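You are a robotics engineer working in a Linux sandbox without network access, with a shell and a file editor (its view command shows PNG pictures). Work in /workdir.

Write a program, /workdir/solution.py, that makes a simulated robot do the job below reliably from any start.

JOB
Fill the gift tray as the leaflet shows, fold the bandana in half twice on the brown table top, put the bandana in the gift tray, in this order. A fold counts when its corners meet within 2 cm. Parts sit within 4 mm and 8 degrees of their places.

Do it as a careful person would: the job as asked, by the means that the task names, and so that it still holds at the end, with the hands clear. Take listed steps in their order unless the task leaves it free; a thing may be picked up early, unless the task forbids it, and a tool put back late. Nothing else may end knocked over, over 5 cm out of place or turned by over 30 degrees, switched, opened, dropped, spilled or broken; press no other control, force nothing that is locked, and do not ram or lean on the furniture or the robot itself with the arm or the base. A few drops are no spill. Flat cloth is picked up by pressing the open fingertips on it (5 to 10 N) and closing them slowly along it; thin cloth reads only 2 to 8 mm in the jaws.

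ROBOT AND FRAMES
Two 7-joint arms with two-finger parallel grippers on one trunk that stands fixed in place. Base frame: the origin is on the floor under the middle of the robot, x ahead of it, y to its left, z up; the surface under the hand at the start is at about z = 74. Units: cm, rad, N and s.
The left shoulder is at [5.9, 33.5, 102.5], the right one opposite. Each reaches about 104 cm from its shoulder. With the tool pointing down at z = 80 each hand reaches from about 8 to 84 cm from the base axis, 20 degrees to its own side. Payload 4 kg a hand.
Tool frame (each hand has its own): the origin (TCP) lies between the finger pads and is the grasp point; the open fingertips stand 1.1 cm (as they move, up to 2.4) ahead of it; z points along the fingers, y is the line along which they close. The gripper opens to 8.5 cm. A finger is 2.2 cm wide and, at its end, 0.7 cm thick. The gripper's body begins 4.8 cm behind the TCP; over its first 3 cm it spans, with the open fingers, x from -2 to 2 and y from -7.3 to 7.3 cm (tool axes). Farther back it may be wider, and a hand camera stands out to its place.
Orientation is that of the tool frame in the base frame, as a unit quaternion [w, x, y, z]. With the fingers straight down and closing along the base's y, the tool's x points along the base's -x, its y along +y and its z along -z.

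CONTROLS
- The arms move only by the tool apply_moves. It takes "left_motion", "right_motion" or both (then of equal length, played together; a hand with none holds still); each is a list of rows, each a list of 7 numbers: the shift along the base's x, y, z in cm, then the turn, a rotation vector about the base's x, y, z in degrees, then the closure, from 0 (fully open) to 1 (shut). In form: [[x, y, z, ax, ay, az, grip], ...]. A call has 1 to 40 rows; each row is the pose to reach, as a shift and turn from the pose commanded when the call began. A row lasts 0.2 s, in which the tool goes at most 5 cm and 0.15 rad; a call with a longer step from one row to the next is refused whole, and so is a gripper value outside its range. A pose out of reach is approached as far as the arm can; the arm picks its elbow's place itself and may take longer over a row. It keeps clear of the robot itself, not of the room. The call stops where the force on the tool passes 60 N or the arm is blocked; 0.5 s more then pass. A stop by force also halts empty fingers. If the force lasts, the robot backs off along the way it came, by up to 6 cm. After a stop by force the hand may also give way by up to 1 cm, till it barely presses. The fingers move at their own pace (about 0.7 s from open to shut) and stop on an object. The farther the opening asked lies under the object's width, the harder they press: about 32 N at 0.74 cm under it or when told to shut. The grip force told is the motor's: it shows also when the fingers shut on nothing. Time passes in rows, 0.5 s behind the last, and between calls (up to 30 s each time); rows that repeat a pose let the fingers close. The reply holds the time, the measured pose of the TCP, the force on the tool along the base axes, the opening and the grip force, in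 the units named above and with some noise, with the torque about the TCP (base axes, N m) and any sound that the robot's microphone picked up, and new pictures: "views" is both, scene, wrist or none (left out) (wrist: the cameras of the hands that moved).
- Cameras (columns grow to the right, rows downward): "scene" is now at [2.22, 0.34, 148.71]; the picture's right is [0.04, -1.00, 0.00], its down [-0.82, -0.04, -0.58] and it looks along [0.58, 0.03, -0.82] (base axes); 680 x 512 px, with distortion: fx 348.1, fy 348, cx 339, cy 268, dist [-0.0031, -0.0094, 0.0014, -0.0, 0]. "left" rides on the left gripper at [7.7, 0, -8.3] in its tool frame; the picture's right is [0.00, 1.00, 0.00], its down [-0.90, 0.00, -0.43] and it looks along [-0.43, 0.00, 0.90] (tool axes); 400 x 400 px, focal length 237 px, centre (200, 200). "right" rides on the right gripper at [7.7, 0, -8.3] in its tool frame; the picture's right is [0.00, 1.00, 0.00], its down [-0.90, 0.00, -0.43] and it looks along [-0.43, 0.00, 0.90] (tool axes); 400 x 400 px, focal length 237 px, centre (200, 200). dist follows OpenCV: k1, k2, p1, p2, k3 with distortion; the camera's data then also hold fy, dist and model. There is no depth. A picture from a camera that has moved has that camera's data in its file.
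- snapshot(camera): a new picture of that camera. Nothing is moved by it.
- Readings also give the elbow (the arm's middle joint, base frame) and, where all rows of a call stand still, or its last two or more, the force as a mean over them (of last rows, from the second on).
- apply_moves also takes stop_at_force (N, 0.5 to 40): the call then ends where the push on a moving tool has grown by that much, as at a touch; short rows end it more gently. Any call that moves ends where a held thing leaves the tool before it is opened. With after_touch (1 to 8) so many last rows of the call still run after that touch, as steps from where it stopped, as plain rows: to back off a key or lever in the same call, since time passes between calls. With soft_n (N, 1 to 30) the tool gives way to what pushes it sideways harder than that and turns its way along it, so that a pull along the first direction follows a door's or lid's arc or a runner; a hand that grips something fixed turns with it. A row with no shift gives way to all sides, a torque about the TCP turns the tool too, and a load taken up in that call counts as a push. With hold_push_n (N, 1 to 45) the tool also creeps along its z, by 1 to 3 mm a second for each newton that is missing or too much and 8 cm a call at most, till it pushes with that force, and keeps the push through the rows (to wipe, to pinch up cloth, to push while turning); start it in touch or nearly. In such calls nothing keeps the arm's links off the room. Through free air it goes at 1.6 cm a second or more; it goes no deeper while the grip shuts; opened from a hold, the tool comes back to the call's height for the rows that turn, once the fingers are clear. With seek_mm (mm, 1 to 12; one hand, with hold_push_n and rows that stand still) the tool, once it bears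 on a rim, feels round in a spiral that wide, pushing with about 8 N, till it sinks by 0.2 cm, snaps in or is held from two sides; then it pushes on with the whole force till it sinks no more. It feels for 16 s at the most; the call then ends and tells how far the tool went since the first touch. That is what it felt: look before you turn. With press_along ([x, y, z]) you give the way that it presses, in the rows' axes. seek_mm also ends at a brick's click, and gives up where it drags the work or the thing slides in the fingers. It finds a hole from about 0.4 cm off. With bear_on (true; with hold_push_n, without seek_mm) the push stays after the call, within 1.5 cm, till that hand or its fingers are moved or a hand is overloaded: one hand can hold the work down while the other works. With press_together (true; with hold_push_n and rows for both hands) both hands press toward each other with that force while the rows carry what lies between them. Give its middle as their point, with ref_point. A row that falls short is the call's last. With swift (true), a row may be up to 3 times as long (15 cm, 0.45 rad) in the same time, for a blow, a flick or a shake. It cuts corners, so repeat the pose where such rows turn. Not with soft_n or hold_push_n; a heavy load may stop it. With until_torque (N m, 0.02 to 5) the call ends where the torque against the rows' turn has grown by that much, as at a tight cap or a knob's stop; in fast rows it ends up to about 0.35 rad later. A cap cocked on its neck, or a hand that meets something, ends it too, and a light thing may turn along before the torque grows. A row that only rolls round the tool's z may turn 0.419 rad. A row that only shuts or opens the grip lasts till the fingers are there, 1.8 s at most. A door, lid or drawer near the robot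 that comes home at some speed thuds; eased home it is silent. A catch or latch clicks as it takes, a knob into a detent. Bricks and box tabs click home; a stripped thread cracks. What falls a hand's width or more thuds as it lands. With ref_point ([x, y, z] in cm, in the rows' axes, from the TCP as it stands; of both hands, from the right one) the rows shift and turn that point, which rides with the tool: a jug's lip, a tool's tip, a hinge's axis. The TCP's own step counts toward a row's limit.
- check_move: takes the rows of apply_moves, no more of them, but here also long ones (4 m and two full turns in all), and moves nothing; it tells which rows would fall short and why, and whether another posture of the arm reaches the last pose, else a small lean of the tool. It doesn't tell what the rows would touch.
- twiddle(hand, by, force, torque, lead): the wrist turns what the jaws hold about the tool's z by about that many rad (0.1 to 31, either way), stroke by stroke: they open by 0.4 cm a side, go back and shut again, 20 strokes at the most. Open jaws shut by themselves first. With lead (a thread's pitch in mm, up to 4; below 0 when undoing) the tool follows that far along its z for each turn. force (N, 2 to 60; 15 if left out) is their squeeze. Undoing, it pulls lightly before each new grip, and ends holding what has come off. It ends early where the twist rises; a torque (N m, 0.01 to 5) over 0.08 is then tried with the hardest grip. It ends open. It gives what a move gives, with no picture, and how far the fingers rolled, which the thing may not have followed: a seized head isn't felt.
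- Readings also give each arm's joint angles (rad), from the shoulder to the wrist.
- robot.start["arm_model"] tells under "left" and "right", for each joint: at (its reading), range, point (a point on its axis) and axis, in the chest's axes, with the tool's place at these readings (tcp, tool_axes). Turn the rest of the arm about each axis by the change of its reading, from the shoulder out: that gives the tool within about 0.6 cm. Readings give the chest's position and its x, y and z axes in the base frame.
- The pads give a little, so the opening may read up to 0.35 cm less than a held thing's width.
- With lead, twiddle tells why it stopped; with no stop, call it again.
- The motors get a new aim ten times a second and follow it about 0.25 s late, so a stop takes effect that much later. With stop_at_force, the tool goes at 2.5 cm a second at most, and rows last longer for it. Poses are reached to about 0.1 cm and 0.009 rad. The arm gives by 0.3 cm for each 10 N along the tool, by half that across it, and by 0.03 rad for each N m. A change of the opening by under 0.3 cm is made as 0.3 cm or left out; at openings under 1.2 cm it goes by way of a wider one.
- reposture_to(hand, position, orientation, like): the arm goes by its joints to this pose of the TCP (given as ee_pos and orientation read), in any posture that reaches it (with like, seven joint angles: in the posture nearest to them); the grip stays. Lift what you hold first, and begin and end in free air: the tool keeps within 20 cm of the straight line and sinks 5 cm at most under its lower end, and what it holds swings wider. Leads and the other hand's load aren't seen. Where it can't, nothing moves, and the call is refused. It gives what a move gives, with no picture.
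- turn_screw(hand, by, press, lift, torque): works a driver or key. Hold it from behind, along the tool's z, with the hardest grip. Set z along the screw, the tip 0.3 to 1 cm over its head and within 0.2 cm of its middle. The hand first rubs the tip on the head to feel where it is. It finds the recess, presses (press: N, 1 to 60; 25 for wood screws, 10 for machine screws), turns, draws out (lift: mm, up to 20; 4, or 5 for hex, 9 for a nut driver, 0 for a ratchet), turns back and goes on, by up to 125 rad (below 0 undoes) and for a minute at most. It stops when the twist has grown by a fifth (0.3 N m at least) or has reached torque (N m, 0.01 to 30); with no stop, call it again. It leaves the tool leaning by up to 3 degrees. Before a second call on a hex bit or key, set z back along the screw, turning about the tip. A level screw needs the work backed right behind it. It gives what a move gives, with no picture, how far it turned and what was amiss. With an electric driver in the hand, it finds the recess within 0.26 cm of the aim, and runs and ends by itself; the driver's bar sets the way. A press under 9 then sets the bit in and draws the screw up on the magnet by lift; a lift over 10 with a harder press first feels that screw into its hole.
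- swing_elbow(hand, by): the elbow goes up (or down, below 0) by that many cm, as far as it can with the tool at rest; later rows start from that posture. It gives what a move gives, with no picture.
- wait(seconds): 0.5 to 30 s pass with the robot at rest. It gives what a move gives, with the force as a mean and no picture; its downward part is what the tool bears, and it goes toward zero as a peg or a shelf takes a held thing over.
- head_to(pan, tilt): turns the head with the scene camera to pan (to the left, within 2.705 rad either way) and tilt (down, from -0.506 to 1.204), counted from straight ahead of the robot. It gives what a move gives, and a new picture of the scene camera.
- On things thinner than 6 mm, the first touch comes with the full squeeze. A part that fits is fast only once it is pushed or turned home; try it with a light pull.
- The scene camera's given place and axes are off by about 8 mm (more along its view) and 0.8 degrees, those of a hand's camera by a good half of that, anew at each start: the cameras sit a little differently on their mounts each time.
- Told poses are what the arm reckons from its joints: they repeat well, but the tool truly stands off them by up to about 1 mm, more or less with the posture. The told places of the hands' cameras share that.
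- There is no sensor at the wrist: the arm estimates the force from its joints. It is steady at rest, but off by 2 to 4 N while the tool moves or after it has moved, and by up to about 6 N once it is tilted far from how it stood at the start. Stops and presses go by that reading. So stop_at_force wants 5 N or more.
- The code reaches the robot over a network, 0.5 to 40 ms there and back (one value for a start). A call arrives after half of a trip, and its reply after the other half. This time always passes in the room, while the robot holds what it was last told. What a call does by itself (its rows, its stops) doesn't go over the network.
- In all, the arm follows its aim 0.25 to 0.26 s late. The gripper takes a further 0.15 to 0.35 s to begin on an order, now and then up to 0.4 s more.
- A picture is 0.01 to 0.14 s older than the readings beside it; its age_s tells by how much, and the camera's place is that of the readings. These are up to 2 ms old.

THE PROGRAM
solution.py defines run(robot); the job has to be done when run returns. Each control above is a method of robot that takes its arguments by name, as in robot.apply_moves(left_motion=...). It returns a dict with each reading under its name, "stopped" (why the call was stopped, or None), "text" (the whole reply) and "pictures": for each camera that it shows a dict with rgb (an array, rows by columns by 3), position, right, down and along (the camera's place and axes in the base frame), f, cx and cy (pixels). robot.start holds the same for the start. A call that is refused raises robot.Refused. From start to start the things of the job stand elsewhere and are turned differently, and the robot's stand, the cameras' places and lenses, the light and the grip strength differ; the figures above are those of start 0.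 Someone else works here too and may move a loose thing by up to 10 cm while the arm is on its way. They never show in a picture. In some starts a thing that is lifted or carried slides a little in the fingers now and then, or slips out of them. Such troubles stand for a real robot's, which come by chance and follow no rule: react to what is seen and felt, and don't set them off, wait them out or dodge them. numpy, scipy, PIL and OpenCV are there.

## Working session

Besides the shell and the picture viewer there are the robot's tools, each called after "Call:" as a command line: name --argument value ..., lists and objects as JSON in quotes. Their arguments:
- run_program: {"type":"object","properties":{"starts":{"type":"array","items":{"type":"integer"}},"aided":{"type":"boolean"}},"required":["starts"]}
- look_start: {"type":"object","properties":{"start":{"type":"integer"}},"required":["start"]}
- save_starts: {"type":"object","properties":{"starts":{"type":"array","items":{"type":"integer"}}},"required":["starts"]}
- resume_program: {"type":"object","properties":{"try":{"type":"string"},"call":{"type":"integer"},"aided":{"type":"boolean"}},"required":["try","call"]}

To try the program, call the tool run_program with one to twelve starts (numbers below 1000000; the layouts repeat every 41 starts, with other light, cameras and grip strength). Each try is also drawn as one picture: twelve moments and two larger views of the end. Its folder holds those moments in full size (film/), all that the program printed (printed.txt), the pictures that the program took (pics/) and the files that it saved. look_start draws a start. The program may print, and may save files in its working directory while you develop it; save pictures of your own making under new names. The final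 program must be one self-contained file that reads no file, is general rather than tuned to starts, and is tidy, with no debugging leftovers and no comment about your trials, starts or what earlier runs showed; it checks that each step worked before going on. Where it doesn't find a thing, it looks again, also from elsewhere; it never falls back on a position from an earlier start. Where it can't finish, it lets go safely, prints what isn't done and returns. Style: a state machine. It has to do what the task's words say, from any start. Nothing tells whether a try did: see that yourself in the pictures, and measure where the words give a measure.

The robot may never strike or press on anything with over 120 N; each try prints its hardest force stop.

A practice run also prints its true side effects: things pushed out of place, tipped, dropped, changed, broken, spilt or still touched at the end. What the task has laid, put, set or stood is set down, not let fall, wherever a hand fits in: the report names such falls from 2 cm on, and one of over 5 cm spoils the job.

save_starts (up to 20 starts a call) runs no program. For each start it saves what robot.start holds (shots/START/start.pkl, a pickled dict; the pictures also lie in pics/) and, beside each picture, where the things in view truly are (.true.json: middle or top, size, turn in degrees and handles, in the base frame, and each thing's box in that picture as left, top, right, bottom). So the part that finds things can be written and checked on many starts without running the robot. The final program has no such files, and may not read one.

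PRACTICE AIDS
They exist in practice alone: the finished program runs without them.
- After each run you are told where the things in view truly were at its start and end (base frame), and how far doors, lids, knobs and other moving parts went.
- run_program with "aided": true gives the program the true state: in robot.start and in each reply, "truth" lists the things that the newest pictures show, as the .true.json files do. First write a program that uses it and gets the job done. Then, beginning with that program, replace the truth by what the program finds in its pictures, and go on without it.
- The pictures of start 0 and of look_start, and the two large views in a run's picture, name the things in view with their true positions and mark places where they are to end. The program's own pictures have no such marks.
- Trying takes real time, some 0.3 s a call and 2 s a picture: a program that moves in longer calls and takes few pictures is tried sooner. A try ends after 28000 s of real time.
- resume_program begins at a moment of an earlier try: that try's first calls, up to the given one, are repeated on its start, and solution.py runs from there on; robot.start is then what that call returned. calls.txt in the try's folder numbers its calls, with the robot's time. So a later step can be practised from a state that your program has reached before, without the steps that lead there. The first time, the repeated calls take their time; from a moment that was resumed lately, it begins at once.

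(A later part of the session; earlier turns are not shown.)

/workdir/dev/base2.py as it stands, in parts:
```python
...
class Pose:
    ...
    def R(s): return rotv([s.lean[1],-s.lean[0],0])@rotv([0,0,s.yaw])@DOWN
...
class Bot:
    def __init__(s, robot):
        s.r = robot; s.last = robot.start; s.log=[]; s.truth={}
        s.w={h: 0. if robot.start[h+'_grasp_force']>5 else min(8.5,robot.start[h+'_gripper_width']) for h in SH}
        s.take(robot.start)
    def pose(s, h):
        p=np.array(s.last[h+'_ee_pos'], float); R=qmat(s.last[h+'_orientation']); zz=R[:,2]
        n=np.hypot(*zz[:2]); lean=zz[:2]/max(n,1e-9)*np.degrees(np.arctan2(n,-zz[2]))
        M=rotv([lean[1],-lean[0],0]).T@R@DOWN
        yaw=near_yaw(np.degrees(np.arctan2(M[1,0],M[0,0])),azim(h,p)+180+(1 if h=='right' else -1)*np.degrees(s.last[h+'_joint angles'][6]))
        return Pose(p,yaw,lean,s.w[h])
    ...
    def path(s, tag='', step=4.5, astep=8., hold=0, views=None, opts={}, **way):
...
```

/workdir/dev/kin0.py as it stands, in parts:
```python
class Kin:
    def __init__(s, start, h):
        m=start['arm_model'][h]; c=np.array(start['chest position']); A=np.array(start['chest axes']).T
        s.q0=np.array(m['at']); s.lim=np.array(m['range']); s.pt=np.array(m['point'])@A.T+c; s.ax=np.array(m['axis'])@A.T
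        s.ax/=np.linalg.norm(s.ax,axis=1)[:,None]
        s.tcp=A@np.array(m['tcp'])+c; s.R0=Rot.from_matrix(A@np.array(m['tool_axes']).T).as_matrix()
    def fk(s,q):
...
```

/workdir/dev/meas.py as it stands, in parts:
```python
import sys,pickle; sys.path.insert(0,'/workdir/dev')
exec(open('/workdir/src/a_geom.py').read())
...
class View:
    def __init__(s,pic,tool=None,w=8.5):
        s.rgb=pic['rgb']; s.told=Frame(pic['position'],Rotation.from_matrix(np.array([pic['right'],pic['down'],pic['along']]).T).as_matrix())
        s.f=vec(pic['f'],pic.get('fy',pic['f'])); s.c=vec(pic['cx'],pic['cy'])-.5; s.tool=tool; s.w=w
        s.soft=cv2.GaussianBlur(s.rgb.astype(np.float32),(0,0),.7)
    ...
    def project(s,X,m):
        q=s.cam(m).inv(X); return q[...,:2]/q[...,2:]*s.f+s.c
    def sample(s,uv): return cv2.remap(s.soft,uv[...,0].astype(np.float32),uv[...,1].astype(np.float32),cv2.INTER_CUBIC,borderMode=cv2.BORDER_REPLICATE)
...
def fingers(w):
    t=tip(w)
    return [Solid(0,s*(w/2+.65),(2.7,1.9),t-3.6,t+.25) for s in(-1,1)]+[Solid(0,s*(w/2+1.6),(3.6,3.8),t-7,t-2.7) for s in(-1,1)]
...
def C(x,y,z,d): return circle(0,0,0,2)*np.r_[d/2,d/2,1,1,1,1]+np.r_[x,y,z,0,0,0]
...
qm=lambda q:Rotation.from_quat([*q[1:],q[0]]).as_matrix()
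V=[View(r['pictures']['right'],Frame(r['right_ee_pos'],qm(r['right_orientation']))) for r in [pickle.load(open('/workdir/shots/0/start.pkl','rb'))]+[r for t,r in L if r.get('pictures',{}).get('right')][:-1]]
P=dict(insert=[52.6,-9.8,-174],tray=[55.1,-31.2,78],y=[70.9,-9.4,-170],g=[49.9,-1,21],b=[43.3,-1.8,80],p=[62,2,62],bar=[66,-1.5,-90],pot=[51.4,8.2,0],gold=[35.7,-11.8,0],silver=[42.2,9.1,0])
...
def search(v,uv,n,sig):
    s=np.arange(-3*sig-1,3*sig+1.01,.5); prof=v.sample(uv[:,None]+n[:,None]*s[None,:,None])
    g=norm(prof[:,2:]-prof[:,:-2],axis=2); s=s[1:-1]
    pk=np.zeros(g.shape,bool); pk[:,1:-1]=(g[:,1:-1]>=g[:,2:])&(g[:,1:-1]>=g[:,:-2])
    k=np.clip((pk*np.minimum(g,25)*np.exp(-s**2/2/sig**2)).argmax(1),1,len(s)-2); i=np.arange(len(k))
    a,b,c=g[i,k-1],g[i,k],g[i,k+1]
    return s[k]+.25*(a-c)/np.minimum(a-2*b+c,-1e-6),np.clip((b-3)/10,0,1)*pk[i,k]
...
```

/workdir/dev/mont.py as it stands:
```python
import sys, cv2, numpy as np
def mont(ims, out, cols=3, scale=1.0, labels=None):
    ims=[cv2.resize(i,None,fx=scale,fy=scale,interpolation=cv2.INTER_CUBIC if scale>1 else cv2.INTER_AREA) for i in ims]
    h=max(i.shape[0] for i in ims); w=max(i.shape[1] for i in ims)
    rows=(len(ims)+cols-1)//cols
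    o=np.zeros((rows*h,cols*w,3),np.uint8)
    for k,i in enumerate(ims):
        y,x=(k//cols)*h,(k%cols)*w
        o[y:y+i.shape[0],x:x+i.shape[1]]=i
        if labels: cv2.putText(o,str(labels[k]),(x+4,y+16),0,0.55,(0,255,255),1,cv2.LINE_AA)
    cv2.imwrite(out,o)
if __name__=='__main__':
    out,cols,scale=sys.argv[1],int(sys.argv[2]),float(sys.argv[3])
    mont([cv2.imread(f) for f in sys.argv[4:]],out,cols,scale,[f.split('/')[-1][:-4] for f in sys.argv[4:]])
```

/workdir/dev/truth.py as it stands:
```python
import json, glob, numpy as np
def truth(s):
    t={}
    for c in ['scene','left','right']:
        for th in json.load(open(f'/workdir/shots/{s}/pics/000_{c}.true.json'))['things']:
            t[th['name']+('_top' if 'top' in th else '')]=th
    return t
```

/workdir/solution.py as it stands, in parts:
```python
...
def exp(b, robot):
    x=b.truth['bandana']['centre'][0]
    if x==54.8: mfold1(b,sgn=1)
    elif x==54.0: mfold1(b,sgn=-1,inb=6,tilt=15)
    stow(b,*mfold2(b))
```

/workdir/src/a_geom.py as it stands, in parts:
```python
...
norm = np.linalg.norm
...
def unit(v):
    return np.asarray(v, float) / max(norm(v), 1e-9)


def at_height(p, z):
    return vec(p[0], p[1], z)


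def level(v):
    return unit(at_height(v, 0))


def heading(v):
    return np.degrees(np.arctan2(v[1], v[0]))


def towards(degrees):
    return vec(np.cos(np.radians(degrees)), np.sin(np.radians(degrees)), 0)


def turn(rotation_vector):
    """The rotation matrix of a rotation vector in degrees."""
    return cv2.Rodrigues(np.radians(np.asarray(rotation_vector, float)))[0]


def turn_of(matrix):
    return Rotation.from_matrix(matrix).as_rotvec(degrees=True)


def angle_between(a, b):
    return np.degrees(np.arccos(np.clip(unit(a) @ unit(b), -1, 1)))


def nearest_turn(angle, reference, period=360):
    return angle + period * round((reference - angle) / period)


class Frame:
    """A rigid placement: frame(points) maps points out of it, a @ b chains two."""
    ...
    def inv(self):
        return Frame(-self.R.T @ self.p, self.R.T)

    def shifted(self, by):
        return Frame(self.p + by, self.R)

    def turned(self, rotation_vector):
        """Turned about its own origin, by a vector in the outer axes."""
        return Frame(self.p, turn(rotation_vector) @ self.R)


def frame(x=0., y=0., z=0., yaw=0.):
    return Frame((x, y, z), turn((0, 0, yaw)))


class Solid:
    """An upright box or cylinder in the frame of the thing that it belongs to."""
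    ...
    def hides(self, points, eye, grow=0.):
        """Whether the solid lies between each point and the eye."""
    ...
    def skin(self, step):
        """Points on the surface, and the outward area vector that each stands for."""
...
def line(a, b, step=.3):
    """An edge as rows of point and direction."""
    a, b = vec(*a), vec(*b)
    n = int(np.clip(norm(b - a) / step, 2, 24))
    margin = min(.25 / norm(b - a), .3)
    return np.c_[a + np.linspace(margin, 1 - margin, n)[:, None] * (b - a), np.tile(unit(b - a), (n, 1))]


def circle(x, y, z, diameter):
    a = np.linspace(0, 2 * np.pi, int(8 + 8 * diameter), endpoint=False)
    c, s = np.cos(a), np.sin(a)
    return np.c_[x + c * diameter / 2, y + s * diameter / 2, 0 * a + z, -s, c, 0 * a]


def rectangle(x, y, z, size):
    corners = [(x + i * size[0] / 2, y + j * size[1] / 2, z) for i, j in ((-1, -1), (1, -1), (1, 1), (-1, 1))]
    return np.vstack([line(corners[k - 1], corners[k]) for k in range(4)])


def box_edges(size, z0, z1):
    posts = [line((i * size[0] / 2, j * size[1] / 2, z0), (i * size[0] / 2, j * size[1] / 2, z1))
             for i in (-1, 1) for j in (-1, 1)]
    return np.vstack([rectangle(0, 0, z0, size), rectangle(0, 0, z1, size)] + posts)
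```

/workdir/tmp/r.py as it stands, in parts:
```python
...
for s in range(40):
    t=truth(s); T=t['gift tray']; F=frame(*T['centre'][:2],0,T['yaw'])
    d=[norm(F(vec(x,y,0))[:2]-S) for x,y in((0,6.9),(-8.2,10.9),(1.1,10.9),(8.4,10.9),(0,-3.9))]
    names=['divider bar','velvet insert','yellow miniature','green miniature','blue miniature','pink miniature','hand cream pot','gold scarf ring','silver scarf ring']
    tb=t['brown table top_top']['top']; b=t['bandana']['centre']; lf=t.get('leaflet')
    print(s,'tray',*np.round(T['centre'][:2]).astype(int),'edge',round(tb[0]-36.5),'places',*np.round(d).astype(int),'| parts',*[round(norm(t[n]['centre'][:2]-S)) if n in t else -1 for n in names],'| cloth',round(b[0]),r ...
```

View /workdir/tmp/m.png

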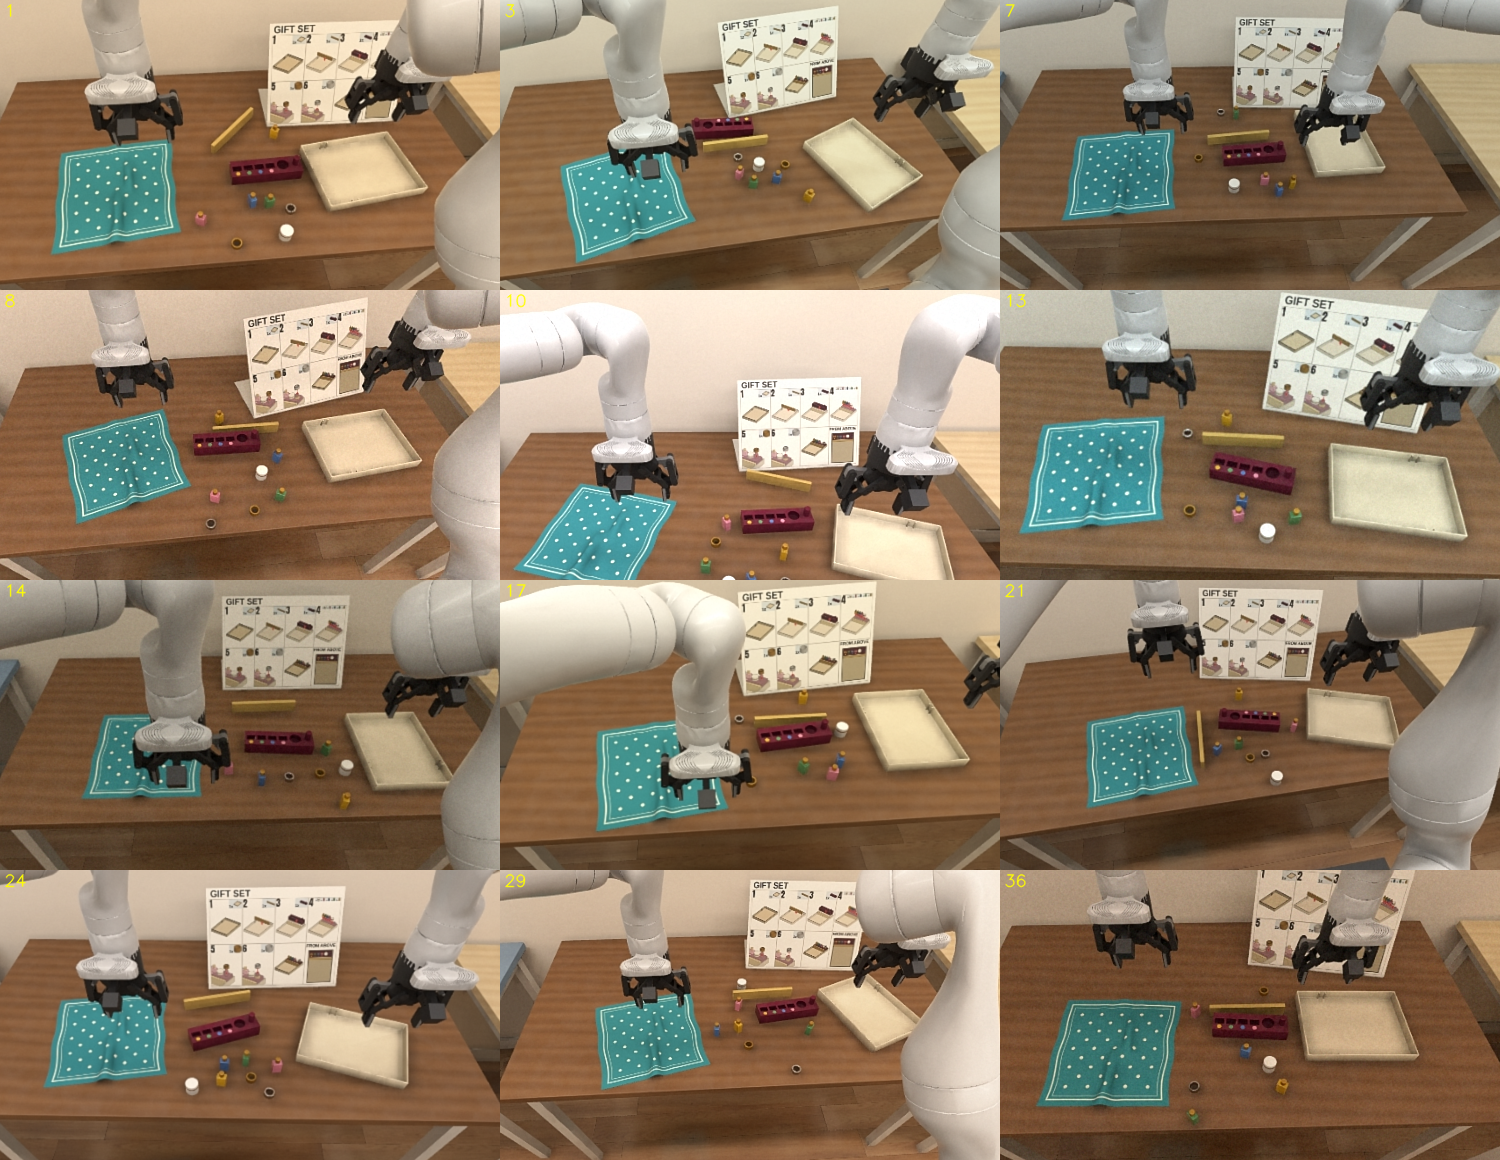

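```bash
cd /workdir; cat > src/b_things.py <<'E'


# ---------------------------------------------------------------- the things (cm)

TABLE = 74.
TRAY_SIZE, TRAY_HEIGHT, TRAY_WALL = (21.8, 28.4), 3., .4
SLOT_Y, INSERT_Y, BED_Y = 6.93, 10.86, -3.9       # the divider, the insert and the bandana in the tray
INSERT_TOP, POCKET_DEPTH, WELL_DEPTH = 3.8, 1.6, 1.6
POCKET_X = {'yellow': -8.2, 'green': -5.1, 'blue': -2., 'pink': 1.1}
WELL_X, PEG_X, PEG_TOP, RING_HEIGHT = 4.75, 8.39, 6.6, 1.5
CLOTH_SIDE = 33.

# Colours as logarithms against the brown table top: red/green, blue/green and brightness.
# Each has a mean, a spread and a weight; a colour may be listed in several shades.
COLOURS = []


class Thing:
    """A rigid thing: its shape, its looks and where it was last seen.

    solids are its body, looks the coloured shapes by which it is found, edges the lines by which it is
    measured, and spins the turns about its upright axis that leave it as it was."""

    def __init__(self, name, solids, edges, spins=(0,), looks=None, grain=.45):
        self.name, self.solids, self.edges, self.spins = name, solids, np.vstack(edges), spins
        self.looks, self.grain = looks or solids, grain
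        self.points = np.vstack([solid.skin(.7)[0] for solid in solids] + [self.edges[::2, :3]])
        self.pose = None

    def distance(self, points, pose=None):
        local = (pose or self.pose).inv(points)
        return np.min([solid.distance(local) for solid in self.solids], 0)


def make_things():
    """Each thing stands on the origin of its own frame."""
    (width, length), any_spin = TRAY_SIZE, range(0, 360, 15)
    walls = [Solid(side * (width - TRAY_WALL) / 2, 0, (TRAY_WALL, length), 0, TRAY_HEIGHT) for side in (-1, 1)]
    walls += [Solid(0, side * (length - TRAY_WALL) / 2, (width, TRAY_WALL), 0, TRAY_HEIGHT) for side in (-1, 1)]
    ribs = [(i * 10.25, SLOT_Y + j * .85) for i in (-1, 1) for j in (-1, 1)]
    things = [
        Thing('tray', walls + [Solid(0, 0, TRAY_SIZE, 0, TRAY_WALL)] + [Solid(x, y, (.5, .4), 0, TRAY_HEIGHT) for x, y in ribs],
              [box_edges((21.86, 28.4), 0, TRAY_HEIGHT)],
              looks=[Solid(0, 0, TRAY_SIZE, 0, TRAY_HEIGHT, 'pale')], grain=2.),
        Thing('divider', [Solid(0, 0, (20.9, 1.2), 0, 3.6, 'gold')], [box_edges((20.9, 1.24), 0, 3.52)], (0, 180), grain=.8),
        Thing('insert', [Solid(0, 0, (20, 5.6), 0, INSERT_TOP, 'velvet'), Solid(PEG_X, 0, 1.5, INSERT_TOP, PEG_TOP, 'velvet')],
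              [box_edges((20, 5.56), 0, INSERT_TOP), circle(WELL_X, 0, INSERT_TOP, 3.3), circle(PEG_X, 0, PEG_TOP, 1.5)]
              + [rectangle(x, 0, INSERT_TOP, (2.48, 1.67)) for x in POCKET_X.values()]
              + [circle(x, -1.85, INSERT_TOP, 1.2) for x in POCKET_X.values()], grain=1.),
        Thing('pot', [Solid(0, 0, 3.2, 0, 3.3, 'pale')], [circle(0, 0, 0, 3.15), circle(0, 0, 3.2, 3.22)], any_spin),
        Thing('leaflet', [Solid(0, 0, (42, .4), 0, 29.7, 'pale')], [line((-21, 0, 0), (21, 0, 0))], grain=2.)]
    for colour in POCKET_X:
        body, cap = Solid(0, 0, (2.4, 1.6), 0, 3.5, 'gold' if colour == 'yellow' else colour), Solid(0, 0, 1.3, 3.5, 5, 'gold')
        things.append(Thing(colour, [body, cap], [box_edges((2.37, 1.53), 0, 3.43), circle(0, 0, 4.93, 1.3)], (0, 180)))
    for name, colour in (('gold ring', 'gold'), ('silver ring', 'pale')):
        rim = [Solid(*1.13 * towards(a)[:2], .35, 1.44, 1.45, colour) for a in range(0, 360, 30)]
        things.append(Thing(name, [Solid(0, 0, 2.6, 0, RING_HEIGHT)],
                            [circle(0, 0, 1.46, 2.61), circle(0, 0, 1.46, 1.93)], any_spin, looks=rim))
    return {thing.name: thing for thing in things}
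E
cat > dev/colstat.py <<'E'
import sys,pickle; sys.path.insert(0,'/workdir/dev')
from meas import *
from truth import truth
exec(open('/workdir/src/b_things.py').read())
NM={'gift tray':'tray','divider bar':'divider','velvet insert':'insert','hand cream pot':'pot','gold scarf ring':'gold ring','silver scarf ring':'silver ring',**{c+' miniature':c for c in POCKET_X}}
T=make_things(); out={}; tabs=[]
SK={n:[(s,)+s.skin(.25 if n not in('tray','insert') else .6) for s in t.looks] for n,t in T.items()}
for s in range(40):
    st=pickle.load(open(f'/workdir/shots/{s}/start.pkl','rb')); tr=truth(s)
    F={NM[k]:frame(*v['centre'][:2],74,v['yaw']) for k,v in tr.items() if k in NM}
    for c,pic in st['pictures'].items():
        v=View(pic); H,W=v.rgb.shape[:2]; m=np.zeros(6); eye=v.told.p
        def vis(X,own=None):
            ok=np.ones(len(X),bool); uv=v.project(X,m); ok&=(uv>3).all(1)&(uv<[W-4,H-4]).all(1)&(v.told.inv(X)[:,2]>3)
            for o in F:
                for so in T[o].solids: ok&=~so.hides(F[o].inv(X),F[o].inv(eye),-.03 if o==own else .3)
            for h in('left','right'):
                tool=Frame(st[h+'_ee_pos'],qm(st[h+'_orientation']))
                for so in fingers(8.5)+([Solid(0,0,22,-60,-3)] if c!=h else []): ok&=~so.hides(tool.inv(X),tool.inv(eye),.3)
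            return ok
        E=np.vstack([np.c_[F[n](T[n].edges[:,:3]),T[n].edges[:,3:]@F[n].R.T][vis(F[n](T[n].edges[:,:3]),n)] for n in F])
        if len(E)<150: continue
        uv=v.project(E[:,:3],m); t=v.project(E[:,:3]+.05*E[:,3:],m)-uv; nn=(t/norm(t,axis=1)[:,None])[:,::-1]*[1,-1]
        sh=np.array(list(itertools.product(range(-16,17),repeat=2))); g=np.minimum(norm(v.sample(uv+sh[:,None]+nn)-v.sample(uv+sh[:,None]-nn),axis=2),50).mean(1)
        d=sh[g.argmax()]; m[3:5]=np.degrees([d[1]/v.f[0],-d[0]/v.f[0]])
        for sig in(3,2,2,1.5,1,1):
            uv=v.project(E[:,:3],m); d,w=search(v,uv,nn,sig); J=np.array([((v.project(E[:,:3],m+1e-3*e)-uv)*nn).sum(1)/1e-3 for e in np.eye(6)]).T
            w=w/(1+(d/sig)**2); m+=np.linalg.solve(J.T@(w[:,None]*J)+np.eye(6),J.T@(w*d))
        if np.mean((abs(d)<.8)&(w>.3))<.6: continue
        tb=tr['brown table top_top']['top']; g=np.array([(tb[0]+x,tb[1]+y,74) for x in np.arange(-34,15,1.5) for y in np.arange(-60,10,1.5)])
        L=lambda X: np.log(cv2.remap(v.rgb.astype(np.float32),*v.project(X,m).astype(np.float32).T[:,None],cv2.INTER_LINEAR)[0]+4)
        g=g[vis(g)]; lt=L(g); ref=np.median(lt,0); tabs.append(np.r_[s,['left','right','scene'].index(c),np.exp(ref),ref[0]-ref[1],ref[2]-ref[1]])
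        ft=lambda l: (l-ref)@np.array([[1,-1,0],[0,-1,1],[1/3,1/3,1/3]]).T
        out.setdefault('table',[]).append(ft(lt))
        if c=='scene':
            b=tr['bandana']['centre']; out.setdefault('teal',[]).append(ft(L(np.array([(b[0]+x,b[1]+y,74.2) for x in range(-11,12) for y in range(-11,12)]))))
        else: out.setdefault('finger',[]).append(ft(np.log(np.r_[v.rgb[300:400:4,0:70:4].reshape(-1,3)]+4.)))
        for n in F:
            for i,(so,P,A) in enumerate(SK[n]):
                X=F[n](P); fr=((A@F[n].R.T)*(eye-X)).sum(1)/norm(A,axis=1)/norm(eye-X,axis=1)
                ok=vis(X,n)&(fr>.3)
                if 'ring' not in n: ok&=(np.sort(so.half-abs(P-so.mid),1)[:,1]>(.35 if c=='scene' else .2))
                if ok.any(): out.setdefault(n if i==0 or 'ring' in n or n=='insert' else 'cap',[]).append(ft(L(X[ok])))
out={k:np.vstack(v) for k,v in out.items()}; pickle.dump(out,open('/workdir/tmp/col.pkl','wb'))
tabs=np.array(tabs); print(len(tabs),np.percentile(tabs[:,2:],[0,10,50,90,100],axis=0))
im=np.full((800,1600,3),255,np.uint8); C=dict(table=(30,70,120),tray=(150,200,200),divider=(0,170,170),insert=(60,0,120),pot=(0,0,0),yellow=(0,220,255),green=(0,160,0),blue=(255,80,0),pink=(200,120,255),cap=(0,110,255),teal=(160,160,0),finger=(128,128,128))
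C['gold ring']=(0,0,255); C['silver ring']=(255,0,160)
for k,v in out.items():
    print(k,len(v),np.median(v,0),v.std(0))
for it in range(1200):
    for k,v in out.items():
        p=v[np.random.randint(len(v))]
        cv2.circle(im,(int(480+p[0]*280),int(420-p[1]*280)),1,C[k],-1); cv2.circle(im,(int(1200+p[1]*280),int(330-p[2]*250)),1,C[k],-1)
for i,k in enumerate(C): cv2.putText(im,k,(5,480+i*22),0,.6,C[k],2)
cv2.imwrite('/workdir/tmp/m.png',im)
E
time python3 dev/colstat.py
```

```text
119 [[ 95.373  71.094  45.25    0.225  -0.471]
 [113.567  81.286  54.634   0.295  -0.428]
 [132.635  94.069  65.229   0.333  -0.377]
 [147.919 107.291  75.206   0.376  -0.326]
 [168.438 121.203  89.182   0.41   -0.237]]
table 68358 [-0.005  0.01   0.   ] [0.066 0.076 0.204]
teal 21160 [-1.116  0.39   0.168] [0.223 0.027 0.254]
tray 118708 [-0.235  0.18   0.728] [0.023 0.031 0.186]
divider 68643 [-0.079 -0.295 -0.029] [0.032 0.095 0.309]
insert 33272 [ 0.675  0.624 -0.831] [0.311 0.215 0.466]
yellow 8005 [ 0.006 -0.951 -0.244] [0.038 0.271 0.22 ]
cap 7534 [-0.031 -0.382 -0.089] [0.167 0.476 0.317]
green 7453 [-0.575 -0.148 -0.292] [0.11  0.054 0.194]
blue 7967 [-0.506  0.651 -0.206] [0.116 0.074 0.187]
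pink 7743 [0.227 0.408 0.096] [0.053 0.057 0.185]
pot 19734 [-0.249  0.272  0.561] [0.063 0.06  0.347]
gold ring 362 [-0.012 -0.344 -0.07 ] [0.053 0.188 0.201]
silver ring 396 [-0.195  0.243  0.289] [0.054 0.061 0.234]
finger 35550 [-0.221  0.237 -0.977] [0.079 0.1   0.612]
real	0m25.649s
user	0m26.623s
sys	0m1.209s
```

View /workdir/tmp/m.png

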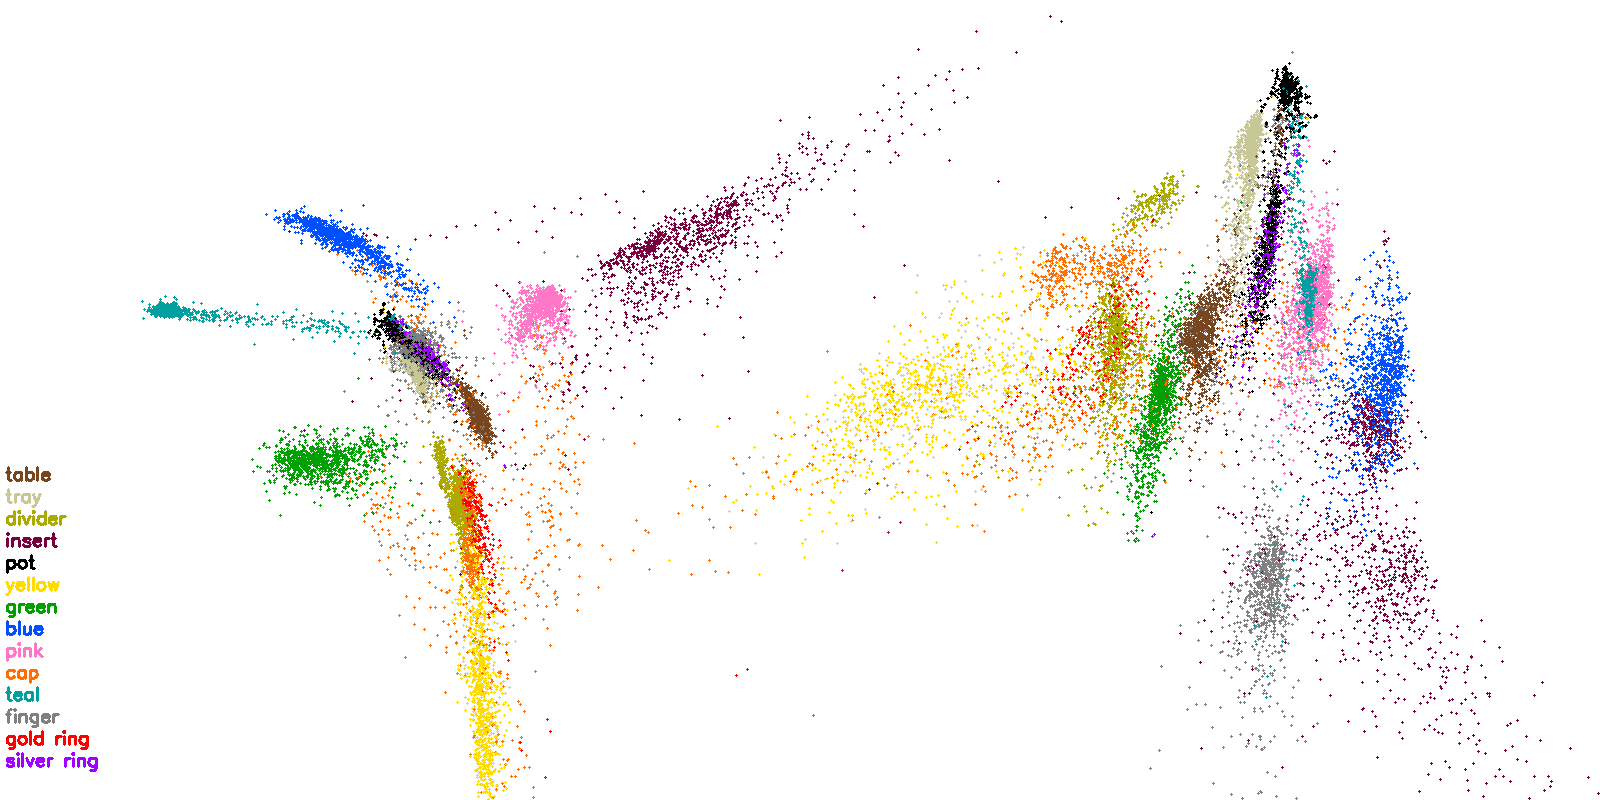

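```bash
cd /workdir; python3 - <<'E'
s=open('src/b_things.py').read()
i=s.index('# Colours as logarithms'); j=s.index('class Thing')
s=s[:i].rstrip('\n')+'\n\n\n'+s[j:]
s=s.replace('''    solids are its body, looks the coloured shapes by which it is found, edges the lines by which it is
    measured, and spins the turns about its upright axis that leave it as it was."""

    def __init__(self, name, solids, edges, spins=(0,), looks=None, grain=.45):
        self.name, self.solids, self.edges, self.spins = name, solids, np.vstack(edges), spins
        self.looks, self.grain = looks or solids, grain
''','''    solids are its body, looks the coloured shapes by which it is found, edges the lines by which it is
    measured, spins the turns about its upright axis that leave it as it was, and rests the ways it may lie."""

    def __init__(self, name, solids, edges, spins=(0,), looks=None, grain=.45, rests=(Frame(),)):
        self.name, self.solids, self.edges, self.spins = name, solids, np.vstack(edges), spins
        self.looks, self.grain, self.rests = looks or solids, grain, rests
        self.radius = norm(solids[0].mid[:2]) + norm(solids[0].half[:2])
''')
s=s.replace("[line((-21, 0, 0), (21, 0, 0))], grain=2.)]","[line((-21, 0, 0), (21, 0, 0))], grain=2.,\n              rests=[Frame(R=turn((-27, 0, 0)))])]")
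open('src/b_things.py','w').write(s)
E
cat > src/c_vision.py <<'E'


# ---------------------------------------------------------------- seeing

def tip_reach(opening):
    """How far the fingertips stand ahead of the TCP."""
    return np.sqrt(32.66 - (opening / 2 - .55) ** 2) - 3.255


def finger_shades(opening):
    """Boxes in the tool frame that cover all that the fingers hide from the hand's camera."""
    tip = tip_reach(opening)
    return [Solid(0, side * (opening / 2 + middle), size, tip - far, tip - near) for side in (-1, 1)
            for middle, size, far, near in ((.6, (2.6, 1.6), 2, -.2), (1., (2.8, 2.4), 4, 1.2), (1.9, (3.6, 4.2), 7.5, 3))]


class Camera:
    """What is learnt about one camera: the error of its mount (cm, degrees), and how it shows the table's brown."""

    def __init__(self):
        self.mount, self.brown = np.zeros(6), None


class View:
    """One picture, with the camera that took it and, for a hand's camera, the tool at that moment."""

    def __init__(self, picture, camera, tool=None, opening=0.):
        axes = np.array([picture['right'], picture['down'], picture['along']]).T
        self.told = Frame(picture['position'], Rotation.from_matrix(axes).as_matrix())
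        self.camera, self.tool = camera, tool
        self.shades = finger_shades(opening) if tool else []
        self.f, self.centre = vec(picture['f'], picture.get('fy', picture['f'])), vec(picture['cx'], picture['cy']) - .5
        rgb = np.asarray(picture['rgb'], np.float32)
        if picture.get('dist') is not None:
            lens = np.array([[self.f[0], 0, self.centre[0]], [0, self.f[1], self.centre[1]], [0, 0, 1]])
            rgb = cv2.undistort(rgb, lens, vec(*picture['dist']))
        self.rgb, self.size = cv2.GaussianBlur(rgb, (0, 0), .7), vec(*rgb.shape[1::-1])
        logs = np.log(self.rgb + 4)
        if camera.brown is None:
            camera.brown = self.table_colour(logs)
        logs -= camera.brown
        red, blue, light = logs[..., 0] - logs[..., 1], logs[..., 2] - logs[..., 1], logs.mean(2)
        grey = (red > -.45) & (red < -.125) & (blue > .07) & (blue < .43)
        self.colour = {
            'gold': (blue + 2 * red < -.23) & (red > -.26) & (red < .3),
            'green': (red < -.3) & (blue < .12),
            'teal': (red < -.62) & (blue > .22) & (blue < .52),
            'blue': (red < -.2) & (blue > .45 + .25 * np.maximum(-.6 - red, 0)),
            'pink': (red > .05) & (red < .38) & (blue > .22) & (light > -.55),
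            'velvet': (red > .3) & (blue > .1) & (light < -.05) & (red - .4 * light > .5),
            'pale': grey & (light > -.1),
            'black': (light < -.6) & (red < -.08) & (blue > .05) & (blue < .45)}

    @property
    def eye(self):
        return self.told @ Frame(self.camera.mount[:3], turn(self.camera.mount[3:]))

    def table_colour(self, logs):
        """The commonest brown in the direction of the table top."""
        ground = np.array(list(itertools.product(range(35, 90), range(-65, 25), [TABLE])), float)
        pixels = self.project(ground)
        u, v = pixels[self.inside(pixels)].astype(int).T
        found = logs[v, u]
        tint, middle = found[:, [0, 2]] - found[:, [1]], vec(.33, -.38)
        for width in (.18, .13, .1, .1):
            chosen = norm(tint - middle, axis=1) < width
            middle = np.median(tint[chosen], 0)
        return np.median(found[chosen], 0)

    def project(self, points):
        q = self.eye.inv(points)
        return q[..., :2] / np.maximum(q[..., 2:], .5) * self.f + self.centre

    def inside(self, pixels, margin=1):
        return ((pixels >= margin) & (pixels <= self.size - 1 - margin)).all(-1)

    def ground(self, pixels, z):
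        """Where the rays of these pixels meet the level z."""
        eye = self.eye
        rays = np.c_[(pixels - self.centre) / self.f, np.ones(len(pixels))] @ eye.R.T
        return eye.p + rays * ((z - eye.p[2]) / np.minimum(rays[:, 2], -.05))[:, None]

    def sample(self, pixels, image=None):
        pixels = pixels.astype(np.float32)
        return cv2.remap(self.rgb if image is None else image, pixels[..., 0], pixels[..., 1], cv2.INTER_CUBIC,
                         borderMode=cv2.BORDER_REPLICATE)

    def sees(self, points, placed, own=None):
        """Which points are in the picture and hidden neither by the fingers nor by the placed things."""
        eye, seen = self.eye.p, self.inside(self.project(points), 4)
        for thing, pose in placed.items():
            local, origin = pose.inv(points), pose.inv(eye)
            for solid in thing.solids:
                seen &= ~solid.hides(local, origin, -.09 if thing is own else .1)
        for solid in self.shades:
            seen &= ~solid.hides(self.tool.inv(points), self.tool.inv(eye))
        return seen

    def cover(self, placed, grow):
        """A mask of the pixels that the fingers and the placed things take up."""
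        mask = np.zeros(self.rgb.shape[:2], np.uint8)
        corners = np.array(list(itertools.product((-1, 1), repeat=3)))
        shapes = [(pose, solid, grow) for thing, pose in placed.items() for solid in thing.solids]
        for pose, solid, margin in shapes + [(self.tool, solid, 0) for solid in self.shades]:
            points = pose(solid.mid + corners * (solid.half + margin))
            if self.eye.inv(points)[:, 2].max() > 1:
                cv2.fillConvexPoly(mask, cv2.convexHull(np.round(self.project(points)).astype(np.int32)), 1)
        return mask > 0

    def cloth(self):
        """A mask of the bandana with its white pattern."""
        teal = cv2.morphologyEx(self.colour['teal'].astype(np.uint8), cv2.MORPH_OPEN, np.ones((2, 2), np.uint8))
        near = cv2.morphologyEx(teal, cv2.MORPH_CLOSE, np.ones((9, 9), np.uint8))
        return ndimage.binary_fill_holes(near)


class Finder:
    """Finds a thing by colour: a pose is good where its shape covers its colours and just outside they end."""

    def __init__(self, thing, views, others):
        self.thing, self.views, self.maps = thing, views, []
        colours = [solid.colour for solid in thing.looks]
        for view in views:
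            unknown = view.cover(others, .3) | view.colour['black'] | view.cloth()
            self.maps.append(np.array([np.pad(np.where(unknown, 0, view.colour[c] * 2. - 1), 1) for c in colours]))
        self.skins = [self.skin(0), self.skin(.55 * thing.grain)]

    def skin(self, grow):
        parts = []
        for index, solid in enumerate(self.thing.looks):
            grown = Solid(*solid.mid[:2], 2 * (solid.half[0] + grow) if solid.round else 2 * (solid.half[:2] + grow),
                          solid.mid[2] - solid.half[2] - grow / 2, solid.mid[2] + solid.half[2] + grow / 2)
            points, areas = grown.skin(self.thing.grain)
            shown = norm(areas, axis=1) > .1 * np.max(norm(areas, axis=1))
            parts.append((points[shown], areas[shown], np.full(shown.sum(), index)))
        return [np.concatenate(column) for column in zip(*parts)]

    def rate(self, R, p):
        """For each pose its score, and the share of its visible area that shows its colours."""
        sums = np.zeros((2, 2, len(p)))
        for view, evidence in zip(self.views, self.maps):
            eye = view.eye
            spin, shift = (eye.R.T @ R).astype(np.float32), eye.inv(p).astype(np.float32)
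            for k, (points, areas, colour) in enumerate(self.skins):
                q = spin @ points.T.astype(np.float32) + shift[:, :, None]
                depth = np.maximum(q[:, 2], 2)
                area = np.maximum(-((spin @ areas.T.astype(np.float32)) * q).sum(1), 0) / depth ** 3 * view.f[0] ** 2
                u, v = (np.clip(q[:, i] / depth * view.f[i] + view.centre[i] + 1.5, 0, view.size[i] + 1).astype(int) for i in (0, 1))
                found = evidence[colour, v, u]
                sums[k] += (area * found).sum(1), (area * np.abs(found)).sum(1)
        (inner, inner_area), (outer, outer_area) = sums
        halo = (outer - inner) + (outer_area - inner_area)
        return inner - .5 * halo, (inner + inner_area) / (2 * inner_area + 10)

    def search(self, allowed, floor=lambda spots: TABLE, rests=None, rng=np.random.default_rng(0)):
        """The best pose whose place passes the test allowed, with its score and share; None if nothing shows."""
        best = None
        for rest in rests or self.thing.rests[:1]:
            middle = rest(self.thing.looks[0].mid * (self.thing.name != 'leaflet'))
            spots = np.vstack([view.ground(np.argwhere(evidence[0, 1:-1, 1:-1] > 0)[:, ::-1], TABLE + middle[2])
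                               for view, evidence in zip(self.views, self.maps)])
            spots = spots[allowed(spots)]
            if not len(spots):
                continue
            cells = np.unique(np.round(spots[:, :2] / self.thing.grain), axis=0) * self.thing.grain
            count = int(np.clip(len(cells) * 8, 300, 2500))
            tries = np.c_[cells[rng.integers(len(cells), size=count)], rng.uniform(0, 360, count)]
            tries[:, :2] -= (Rotation.from_euler('z', tries[:, 2:], degrees=True).apply(middle))[:, :2]
            for spread in (2., 1.4, 1., .7, .5, .3, .2, .12, .07):
                R = Rotation.from_euler('z', tries[:, 2:], degrees=True).as_matrix()
                p = np.c_[tries[:, :2], np.zeros(len(tries)) + floor(tries[:, :2])] + R @ rest.p
                score, share = self.rate(R @ rest.R, p)
                order = np.argsort(-np.where(allowed(p), score, -np.inf))[:int(4 + 25 * spread)]
                top = (score[order[0]], share[order[0]], Frame(p[order[0]], R[order[0]] @ rest.R))
                scatter = spread * self.thing.grain * vec(1, 1, 50 / self.thing.radius)
                tries = np.vstack([tries[order], np.repeat(tries[order], 8, 0) + rng.normal(size=(8 * len(order), 3)) * scatter])
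            if top[0] > (best[0] if best else 0):
                best = top
        return best


class Match:
    """The edges of a picture that lie nearest to the visible edges of a thing, within about sigma pixels."""

    def __init__(self, view, thing, placed, sigma):
        self.view, self.thing, pose = view, thing, placed[thing]
        edges = thing.edges[view.sees(pose(thing.edges[:, :3]), placed, thing)]
        self.points, self.count, self.agreeing = edges[:, :3], len(edges), 0
        if not len(edges):
            return
        pixels = view.project(pose(self.points))
        along = view.project(pose(self.points + .05 * edges[:, 3:])) - pixels
        self.normals = along[:, ::-1] * (1, -1) / np.maximum(norm(along, axis=1, keepdims=True), 1e-9)
        steps = np.arange(-3 * sigma - 1, 3 * sigma + 1.01, .5)
        profile = view.sample(pixels[:, None] + self.normals[:, None] * steps[:, None])
        slope, steps = norm(profile[:, 2:] - profile[:, :-2], axis=2), steps[1:-1]
        peak = np.pad((slope[:, 1:-1] >= slope[:, 2:]) & (slope[:, 1:-1] >= slope[:, :-2]), ((0, 0), (1, 1)))
        k = np.clip((peak * np.minimum(slope, 30) * np.exp(-.5 * (steps / sigma) ** 2)).argmax(1), 1, len(steps) - 2)
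        rows = np.arange(len(k))
        before, top, after = slope[rows, k - 1], slope[rows, k], slope[rows, k + 1]
        offset = steps[k] + .25 * (before - after) / np.minimum(before - 2 * top + after, -1e-6) * peak[rows, k]
        self.pixels = pixels + self.normals * offset[:, None]
        self.weights = np.clip((top - 3) / 12, 0, 1) * peak[rows, k]
        self.agreeing = int(((self.weights > .2) & (np.abs(offset) < 1.3)).sum())

    def linear(self, pose):
        """The misses in pixels, and how they change with the thing's pose and with the camera's mount."""
        eye, points = self.view.eye, pose(self.points)
        q = eye.inv(points)
        across = self.normals * self.view.f / q[:, 2:]
        a = np.c_[across, -(across * q[:, :2]).sum(1) / q[:, 2]]
        world = a @ eye.R.T
        miss = ((self.view.project(points) - self.pixels) * self.normals).sum(1)
        return miss, np.c_[world, np.radians(np.cross(points - pose.p, world))], -np.c_[a, np.radians(np.cross(q, a))]


def freedom(shifts, turns, axes=np.eye(3)):
    """How far a pose may be off along and about the given axes (cm, degrees), as the weights of a prior."""
    return np.kron(np.eye(2), axes) @ np.diag(1 / np.r_[shifts, turns] ** 2) @ np.kron(np.eye(2), axes.T)


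ON_THE_TABLE = freedom((3, 3, .02), (.02, .02, 30))


def solve(matches, placed, priors, sigma, camera=None):
    """Moves the things in priors (thing: expected pose and freedom), and the camera's mount, onto the matches."""
    slot = {thing: np.arange(6) + 6 * k + 6 for k, thing in enumerate(priors)}
    for _ in range(3):
        H, g = np.zeros((6 + 6 * len(slot),) * 2), np.zeros(6 + 6 * len(slot))
        H[:6, :6] = np.eye(6) * (3 if camera else 1e12)
        g[:6] = 3 * camera.mount if camera else 0
        for thing, (expected, weight) in priors.items():
            H[np.ix_(slot[thing], slot[thing])] = weight
            g[slot[thing]] = weight @ np.r_[placed[thing].p - expected.p, turn_of(placed[thing].R @ expected.R.T)]
        for match in matches:
            if match.count:
                miss, by_pose, by_mount = match.linear(placed[match.thing])
                J, index = np.c_[by_mount, by_pose], np.r_[:6, slot[match.thing]]
                weight = match.weights / (1 + (miss / (.6 * sigma)) ** 2) ** 2
                H[np.ix_(index, index)] += J.T @ (weight[:, None] * J)
                g[index] += J.T @ (weight * miss)
        step = -np.linalg.solve(H, g)
        for thing, index in slot.items():
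            placed[thing] = placed[thing].shifted(step[index[:3]]).turned(step[index[3:]])
        if camera:
            camera.mount = camera.mount + step[:6]


def fit(views, placed, priors, camera=None, sigmas=(4, 3, 2, 1.4, 1)):
    """Fits the things in priors to the pictures' edges. Tells for each how many edge points agree, and their share."""
    for sigma in sigmas:
        matches = [Match(view, thing, placed, sigma) for view in views for thing in priors]
        solve(matches, placed, priors, sigma, camera)
    result = {}
    for thing in priors:
        agreeing, count = np.sum([(m.agreeing, m.count) for m in matches if m.thing is thing], 0)
        result[thing] = agreeing, agreeing / max(count, 1)
    return result


def rib_signs(views, placed, tray):
    """How much more the tray's walls show ribs where its pose expects them than at the other end."""
    signs = []
    for end in (1, -1):
        total = 1e-6
        for view, side in itertools.product(views, (-1, 1)):
            grid = np.stack(np.meshgrid(side * np.linspace(10.1, 10.4, 4), end * (SLOT_Y + np.arange(-2, 2.01, .1)), (2.4, 2.95),
                                        indexing='ij'), -1)
            points = placed[tray](grid.transpose(0, 2, 1, 3).reshape(8, -1, 3))
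            if view.sees(points[-1], {t: pose for t, pose in placed.items() if t is not tray}).all():
                light = np.log(view.sample(view.project(points)).mean(2) + 4).reshape(4, 2, -1).mean(0)
                total += np.abs(light - ndimage.gaussian_filter1d(light, 6, mode='nearest'))[:, 6:-6].mean()
        signs.append(total)
    return signs[0] / signs[1]
E
cat > src/d_motion.py <<'E'


# ---------------------------------------------------------------- moving

HANDS, WIDE_OPEN = ('left', 'right'), 8.5
FINGERS_DOWN = np.diag([-1., 1., -1.])
WRIST_TO_TCP, ARM_SPAN = 30.95, (28., 71.5)        # the span from shoulder to wrist in which the arm works well


class Trouble(Exception):
    """A step that did not work."""


class Stance:
    """A tool pose as its TCP, its yaw (counted on past a full turn) and the lean of the fingers, with the opening."""

    def __init__(self, p, yaw, lean=(0, 0), opening=WIDE_OPEN):
        self.p, self.yaw, self.lean, self.opening = vec(*p), float(yaw), vec(*lean[:2]), opening

    @classmethod
    def of(cls, tool, near_yaw, opening):
        fingers = tool.R[:, 2]
        lean = level(fingers) * angle_between(fingers, -UP)
        upright = turn(np.cross(lean, UP)).T @ tool.R @ FINGERS_DOWN
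        return cls(tool.p, nearest_turn(heading(upright[:, 0]), near_yaw), lean, opening)

    @classmethod
    def by_tips(cls, tips, yaw, lean, opening):
        stance = cls(tips, yaw, lean, opening)
        return stance.but(by=-stance.tool.R[:, 2] * tip_reach(opening))

    @property
    def tool(self):
        return Frame(self.p, turn((self.lean[1], -self.lean[0], 0)) @ turn((0, 0, self.yaw)) @ FINGERS_DOWN)

    def but(self, by=(0, 0, 0), z=None, opening=None):
        p = self.p + by
        return Stance(p if z is None else at_height(p, z), self.yaw, self.lean, self.opening if opening is None else opening)

    def mix(self, other, t):
        return Stance(self.p + (other.p - self.p) * t, self.yaw + (other.yaw - self.yaw) * t,
                      self.lean + (other.lean - self.lean) * t, self.opening + (other.opening - self.opening) * t)

    def steps_to(self, other, step):
        turning = np.hypot(other.yaw - self.yaw, 1.3 * norm(other.lean - self.lean))
        return max(1, int(np.ceil(max(norm(other.p - self.p) / step, turning / min(8, 3 + 4 * step)) - 1e-6)))


class Arm:
    """The kinematics of one arm, to try a way in thought before going it."""

    def __init__(self, start, hand):
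        model, chest = start['arm_model'][hand], Frame(start['chest position'], np.array(start['chest axes']).T)
        self.zero, self.range = vec(*model['at']), np.array(model['range'])
        self.pivots, self.axes = chest(model['point']), [unit(chest.R @ axis) for axis in model['axis']]
        self.tool = chest @ Frame(model['tcp'], Rotation.from_matrix(np.array(model['tool_axes']).T).as_matrix())
        self.shoulder = vec(5.9, 33.5 if hand == 'left' else -33.5, 102.5)

    def bearing(self, p):
        return heading(p - self.shoulder)

    def span(self, tool):
        return norm(tool.p - WRIST_TO_TCP * tool.R[:, 2] - self.shoulder)

    def stance(self, tool, opening):
        """The stance of this tool pose that keeps the last joint nearest to its middle."""
        return Stance.of(tool, self.bearing(tool.p) + 180, opening)

    def forward(self, q):
        R, shift, pivots, axes = np.eye(3), np.zeros(3), [], []
        for pivot, axis, angle in zip(self.pivots, self.axes, q - self.zero):
            pivots.append(R @ pivot + shift)
            axes.append(R @ axis)
            R = R @ cv2.Rodrigues(axis * angle)[0]
            shift = pivots[-1] - R @ pivot
        p = R @ self.tool.p + shift
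        return p, R @ self.tool.R, np.vstack([np.cross(axes, p - np.array(pivots)).T, 30 * np.array(axes).T])

    def follow(self, q, stances):
        """The joint angles at the end of a way through these stances; None where the arm can't go it."""
        q = vec(*q)
        slack = np.minimum(np.minimum(q - self.range[:, 0], self.range[:, 1] - q) - .03, .08)
        for a, b in zip(stances, stances[1:]):
            n = int(np.ceil(a.steps_to(b, 5) / 2))
            for goal in (a.mix(b, (k + 1) / n).tool for k in range(n)):
                for _ in range(10):
                    p, R, J = self.forward(q)
                    miss = np.r_[goal.p - p, 30 * cv2.Rodrigues(goal.R @ R.T)[0].ravel()]
                    if norm(miss) < .15:
                        break
                    q += J.T @ np.linalg.solve(J @ J.T + .5 * np.eye(6), miss * min(1, 6 / norm(miss)))
                else:
                    return None
                if (q < self.range[:, 0] + slack).any() or (q > self.range[:, 1] - slack).any():
                    return None
        return q


class Body:
    """The robot: its arms, its cameras and its latest readings."""

    def __init__(self, robot):
        self.robot, self.reading = robot, robot.start
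        self.arms = {hand: Arm(robot.start, hand) for hand in HANDS}
        self.cameras = {name: Camera() for name in HANDS + ('scene',)}
        self.asked = {hand: WIDE_OPEN for hand in HANDS}

    def joints(self, hand):
        return self.reading[hand + '_joint angles']

    def width(self, hand):
        return self.reading[hand + '_gripper_width']

    def tool(self, hand):
        w, x, y, z = self.reading[hand + '_orientation']
        return Frame(self.reading[hand + '_ee_pos'], Rotation.from_quat([x, y, z, w]).as_matrix())

    def stance(self, hand):
        tool, roll = self.tool(hand), np.degrees(self.joints(hand)[6]) * (1 if hand == 'right' else -1)
        return Stance.of(tool, self.arms[hand].bearing(tool.p) + 180 + roll, self.asked[hand])

    def can_go(self, hand, way):
        return self.arms[hand].follow(self.joints(hand), [self.stance(hand)] + way) is not None

    def view(self, name):
        self.reading = {**self.reading, **self.robot.snapshot(camera=name)}
        hand = (self.tool(name), self.width(name)) if name in HANDS else ()
        return View(self.reading['pictures'][name], self.cameras[name], *hand)

    def go(self, ways, step=4.5, rest=0, **options):
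        """Takes each hand through its list of stances, all in step. Tells why the move was stopped, or None."""
        rows, last = {hand: [] for hand in ways}, {hand: self.stance(hand) for hand in ways}
        for goals in zip(*ways.values()):
            n = max(last[hand].steps_to(goal, step) for hand, goal in zip(ways, goals))
            for hand, goal in zip(ways, goals):
                rows[hand] += [last[hand].mix(goal, (k + 1) / n) for k in range(n)]
                last[hand] = goal
        rows = {hand: rows[hand] + [last[hand]] * rest for hand in ways}
        while any(rows.values()):
            now = {hand: self.stance(hand) for hand in ways}
            n = min(sum(1 for _ in itertools.takewhile(lambda s: abs(s.yaw - now[hand].yaw) < 160, rows[hand][:40])) for hand in ways)
            stopped = self.send({hand: rows[hand][:n] for hand in ways}, options)
            if stopped:
                return stopped
            if not options and any(norm(self.tool(hand).p - rows[hand][n - 1].p) > 1.5 for hand in ways):
                return 'the arm fell short'
            rows = {hand: rows[hand][n:] for hand in ways}
        return None

    def send(self, rows, options):
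        motions = {}
        for hand, stances in rows.items():
            tool = self.tool(hand)
            motions[hand + '_motion'] = [[*(s.p - tool.p).tolist(), *turn_of(s.tool.R @ tool.R.T).tolist(),
                                          float(np.clip(1 - s.opening / WIDE_OPEN, 0, 1))] for s in stances]
            self.asked[hand] = stances[-1].opening
        self.reading = self.robot.apply_moves(**motions, **options)
        return self.reading['stopped']

    def move(self, hand, *way, **settings):
        """A move through free air, which has to arrive."""
        stopped = self.go({hand: way}, **settings)
        if stopped:
            raise Trouble(f'the {hand} hand was stopped: {stopped}')

    def grip(self, hand, opening):
        return self.go({hand: [self.stance(hand).but(opening=opening)]})
E
```

```text
(no output)
```

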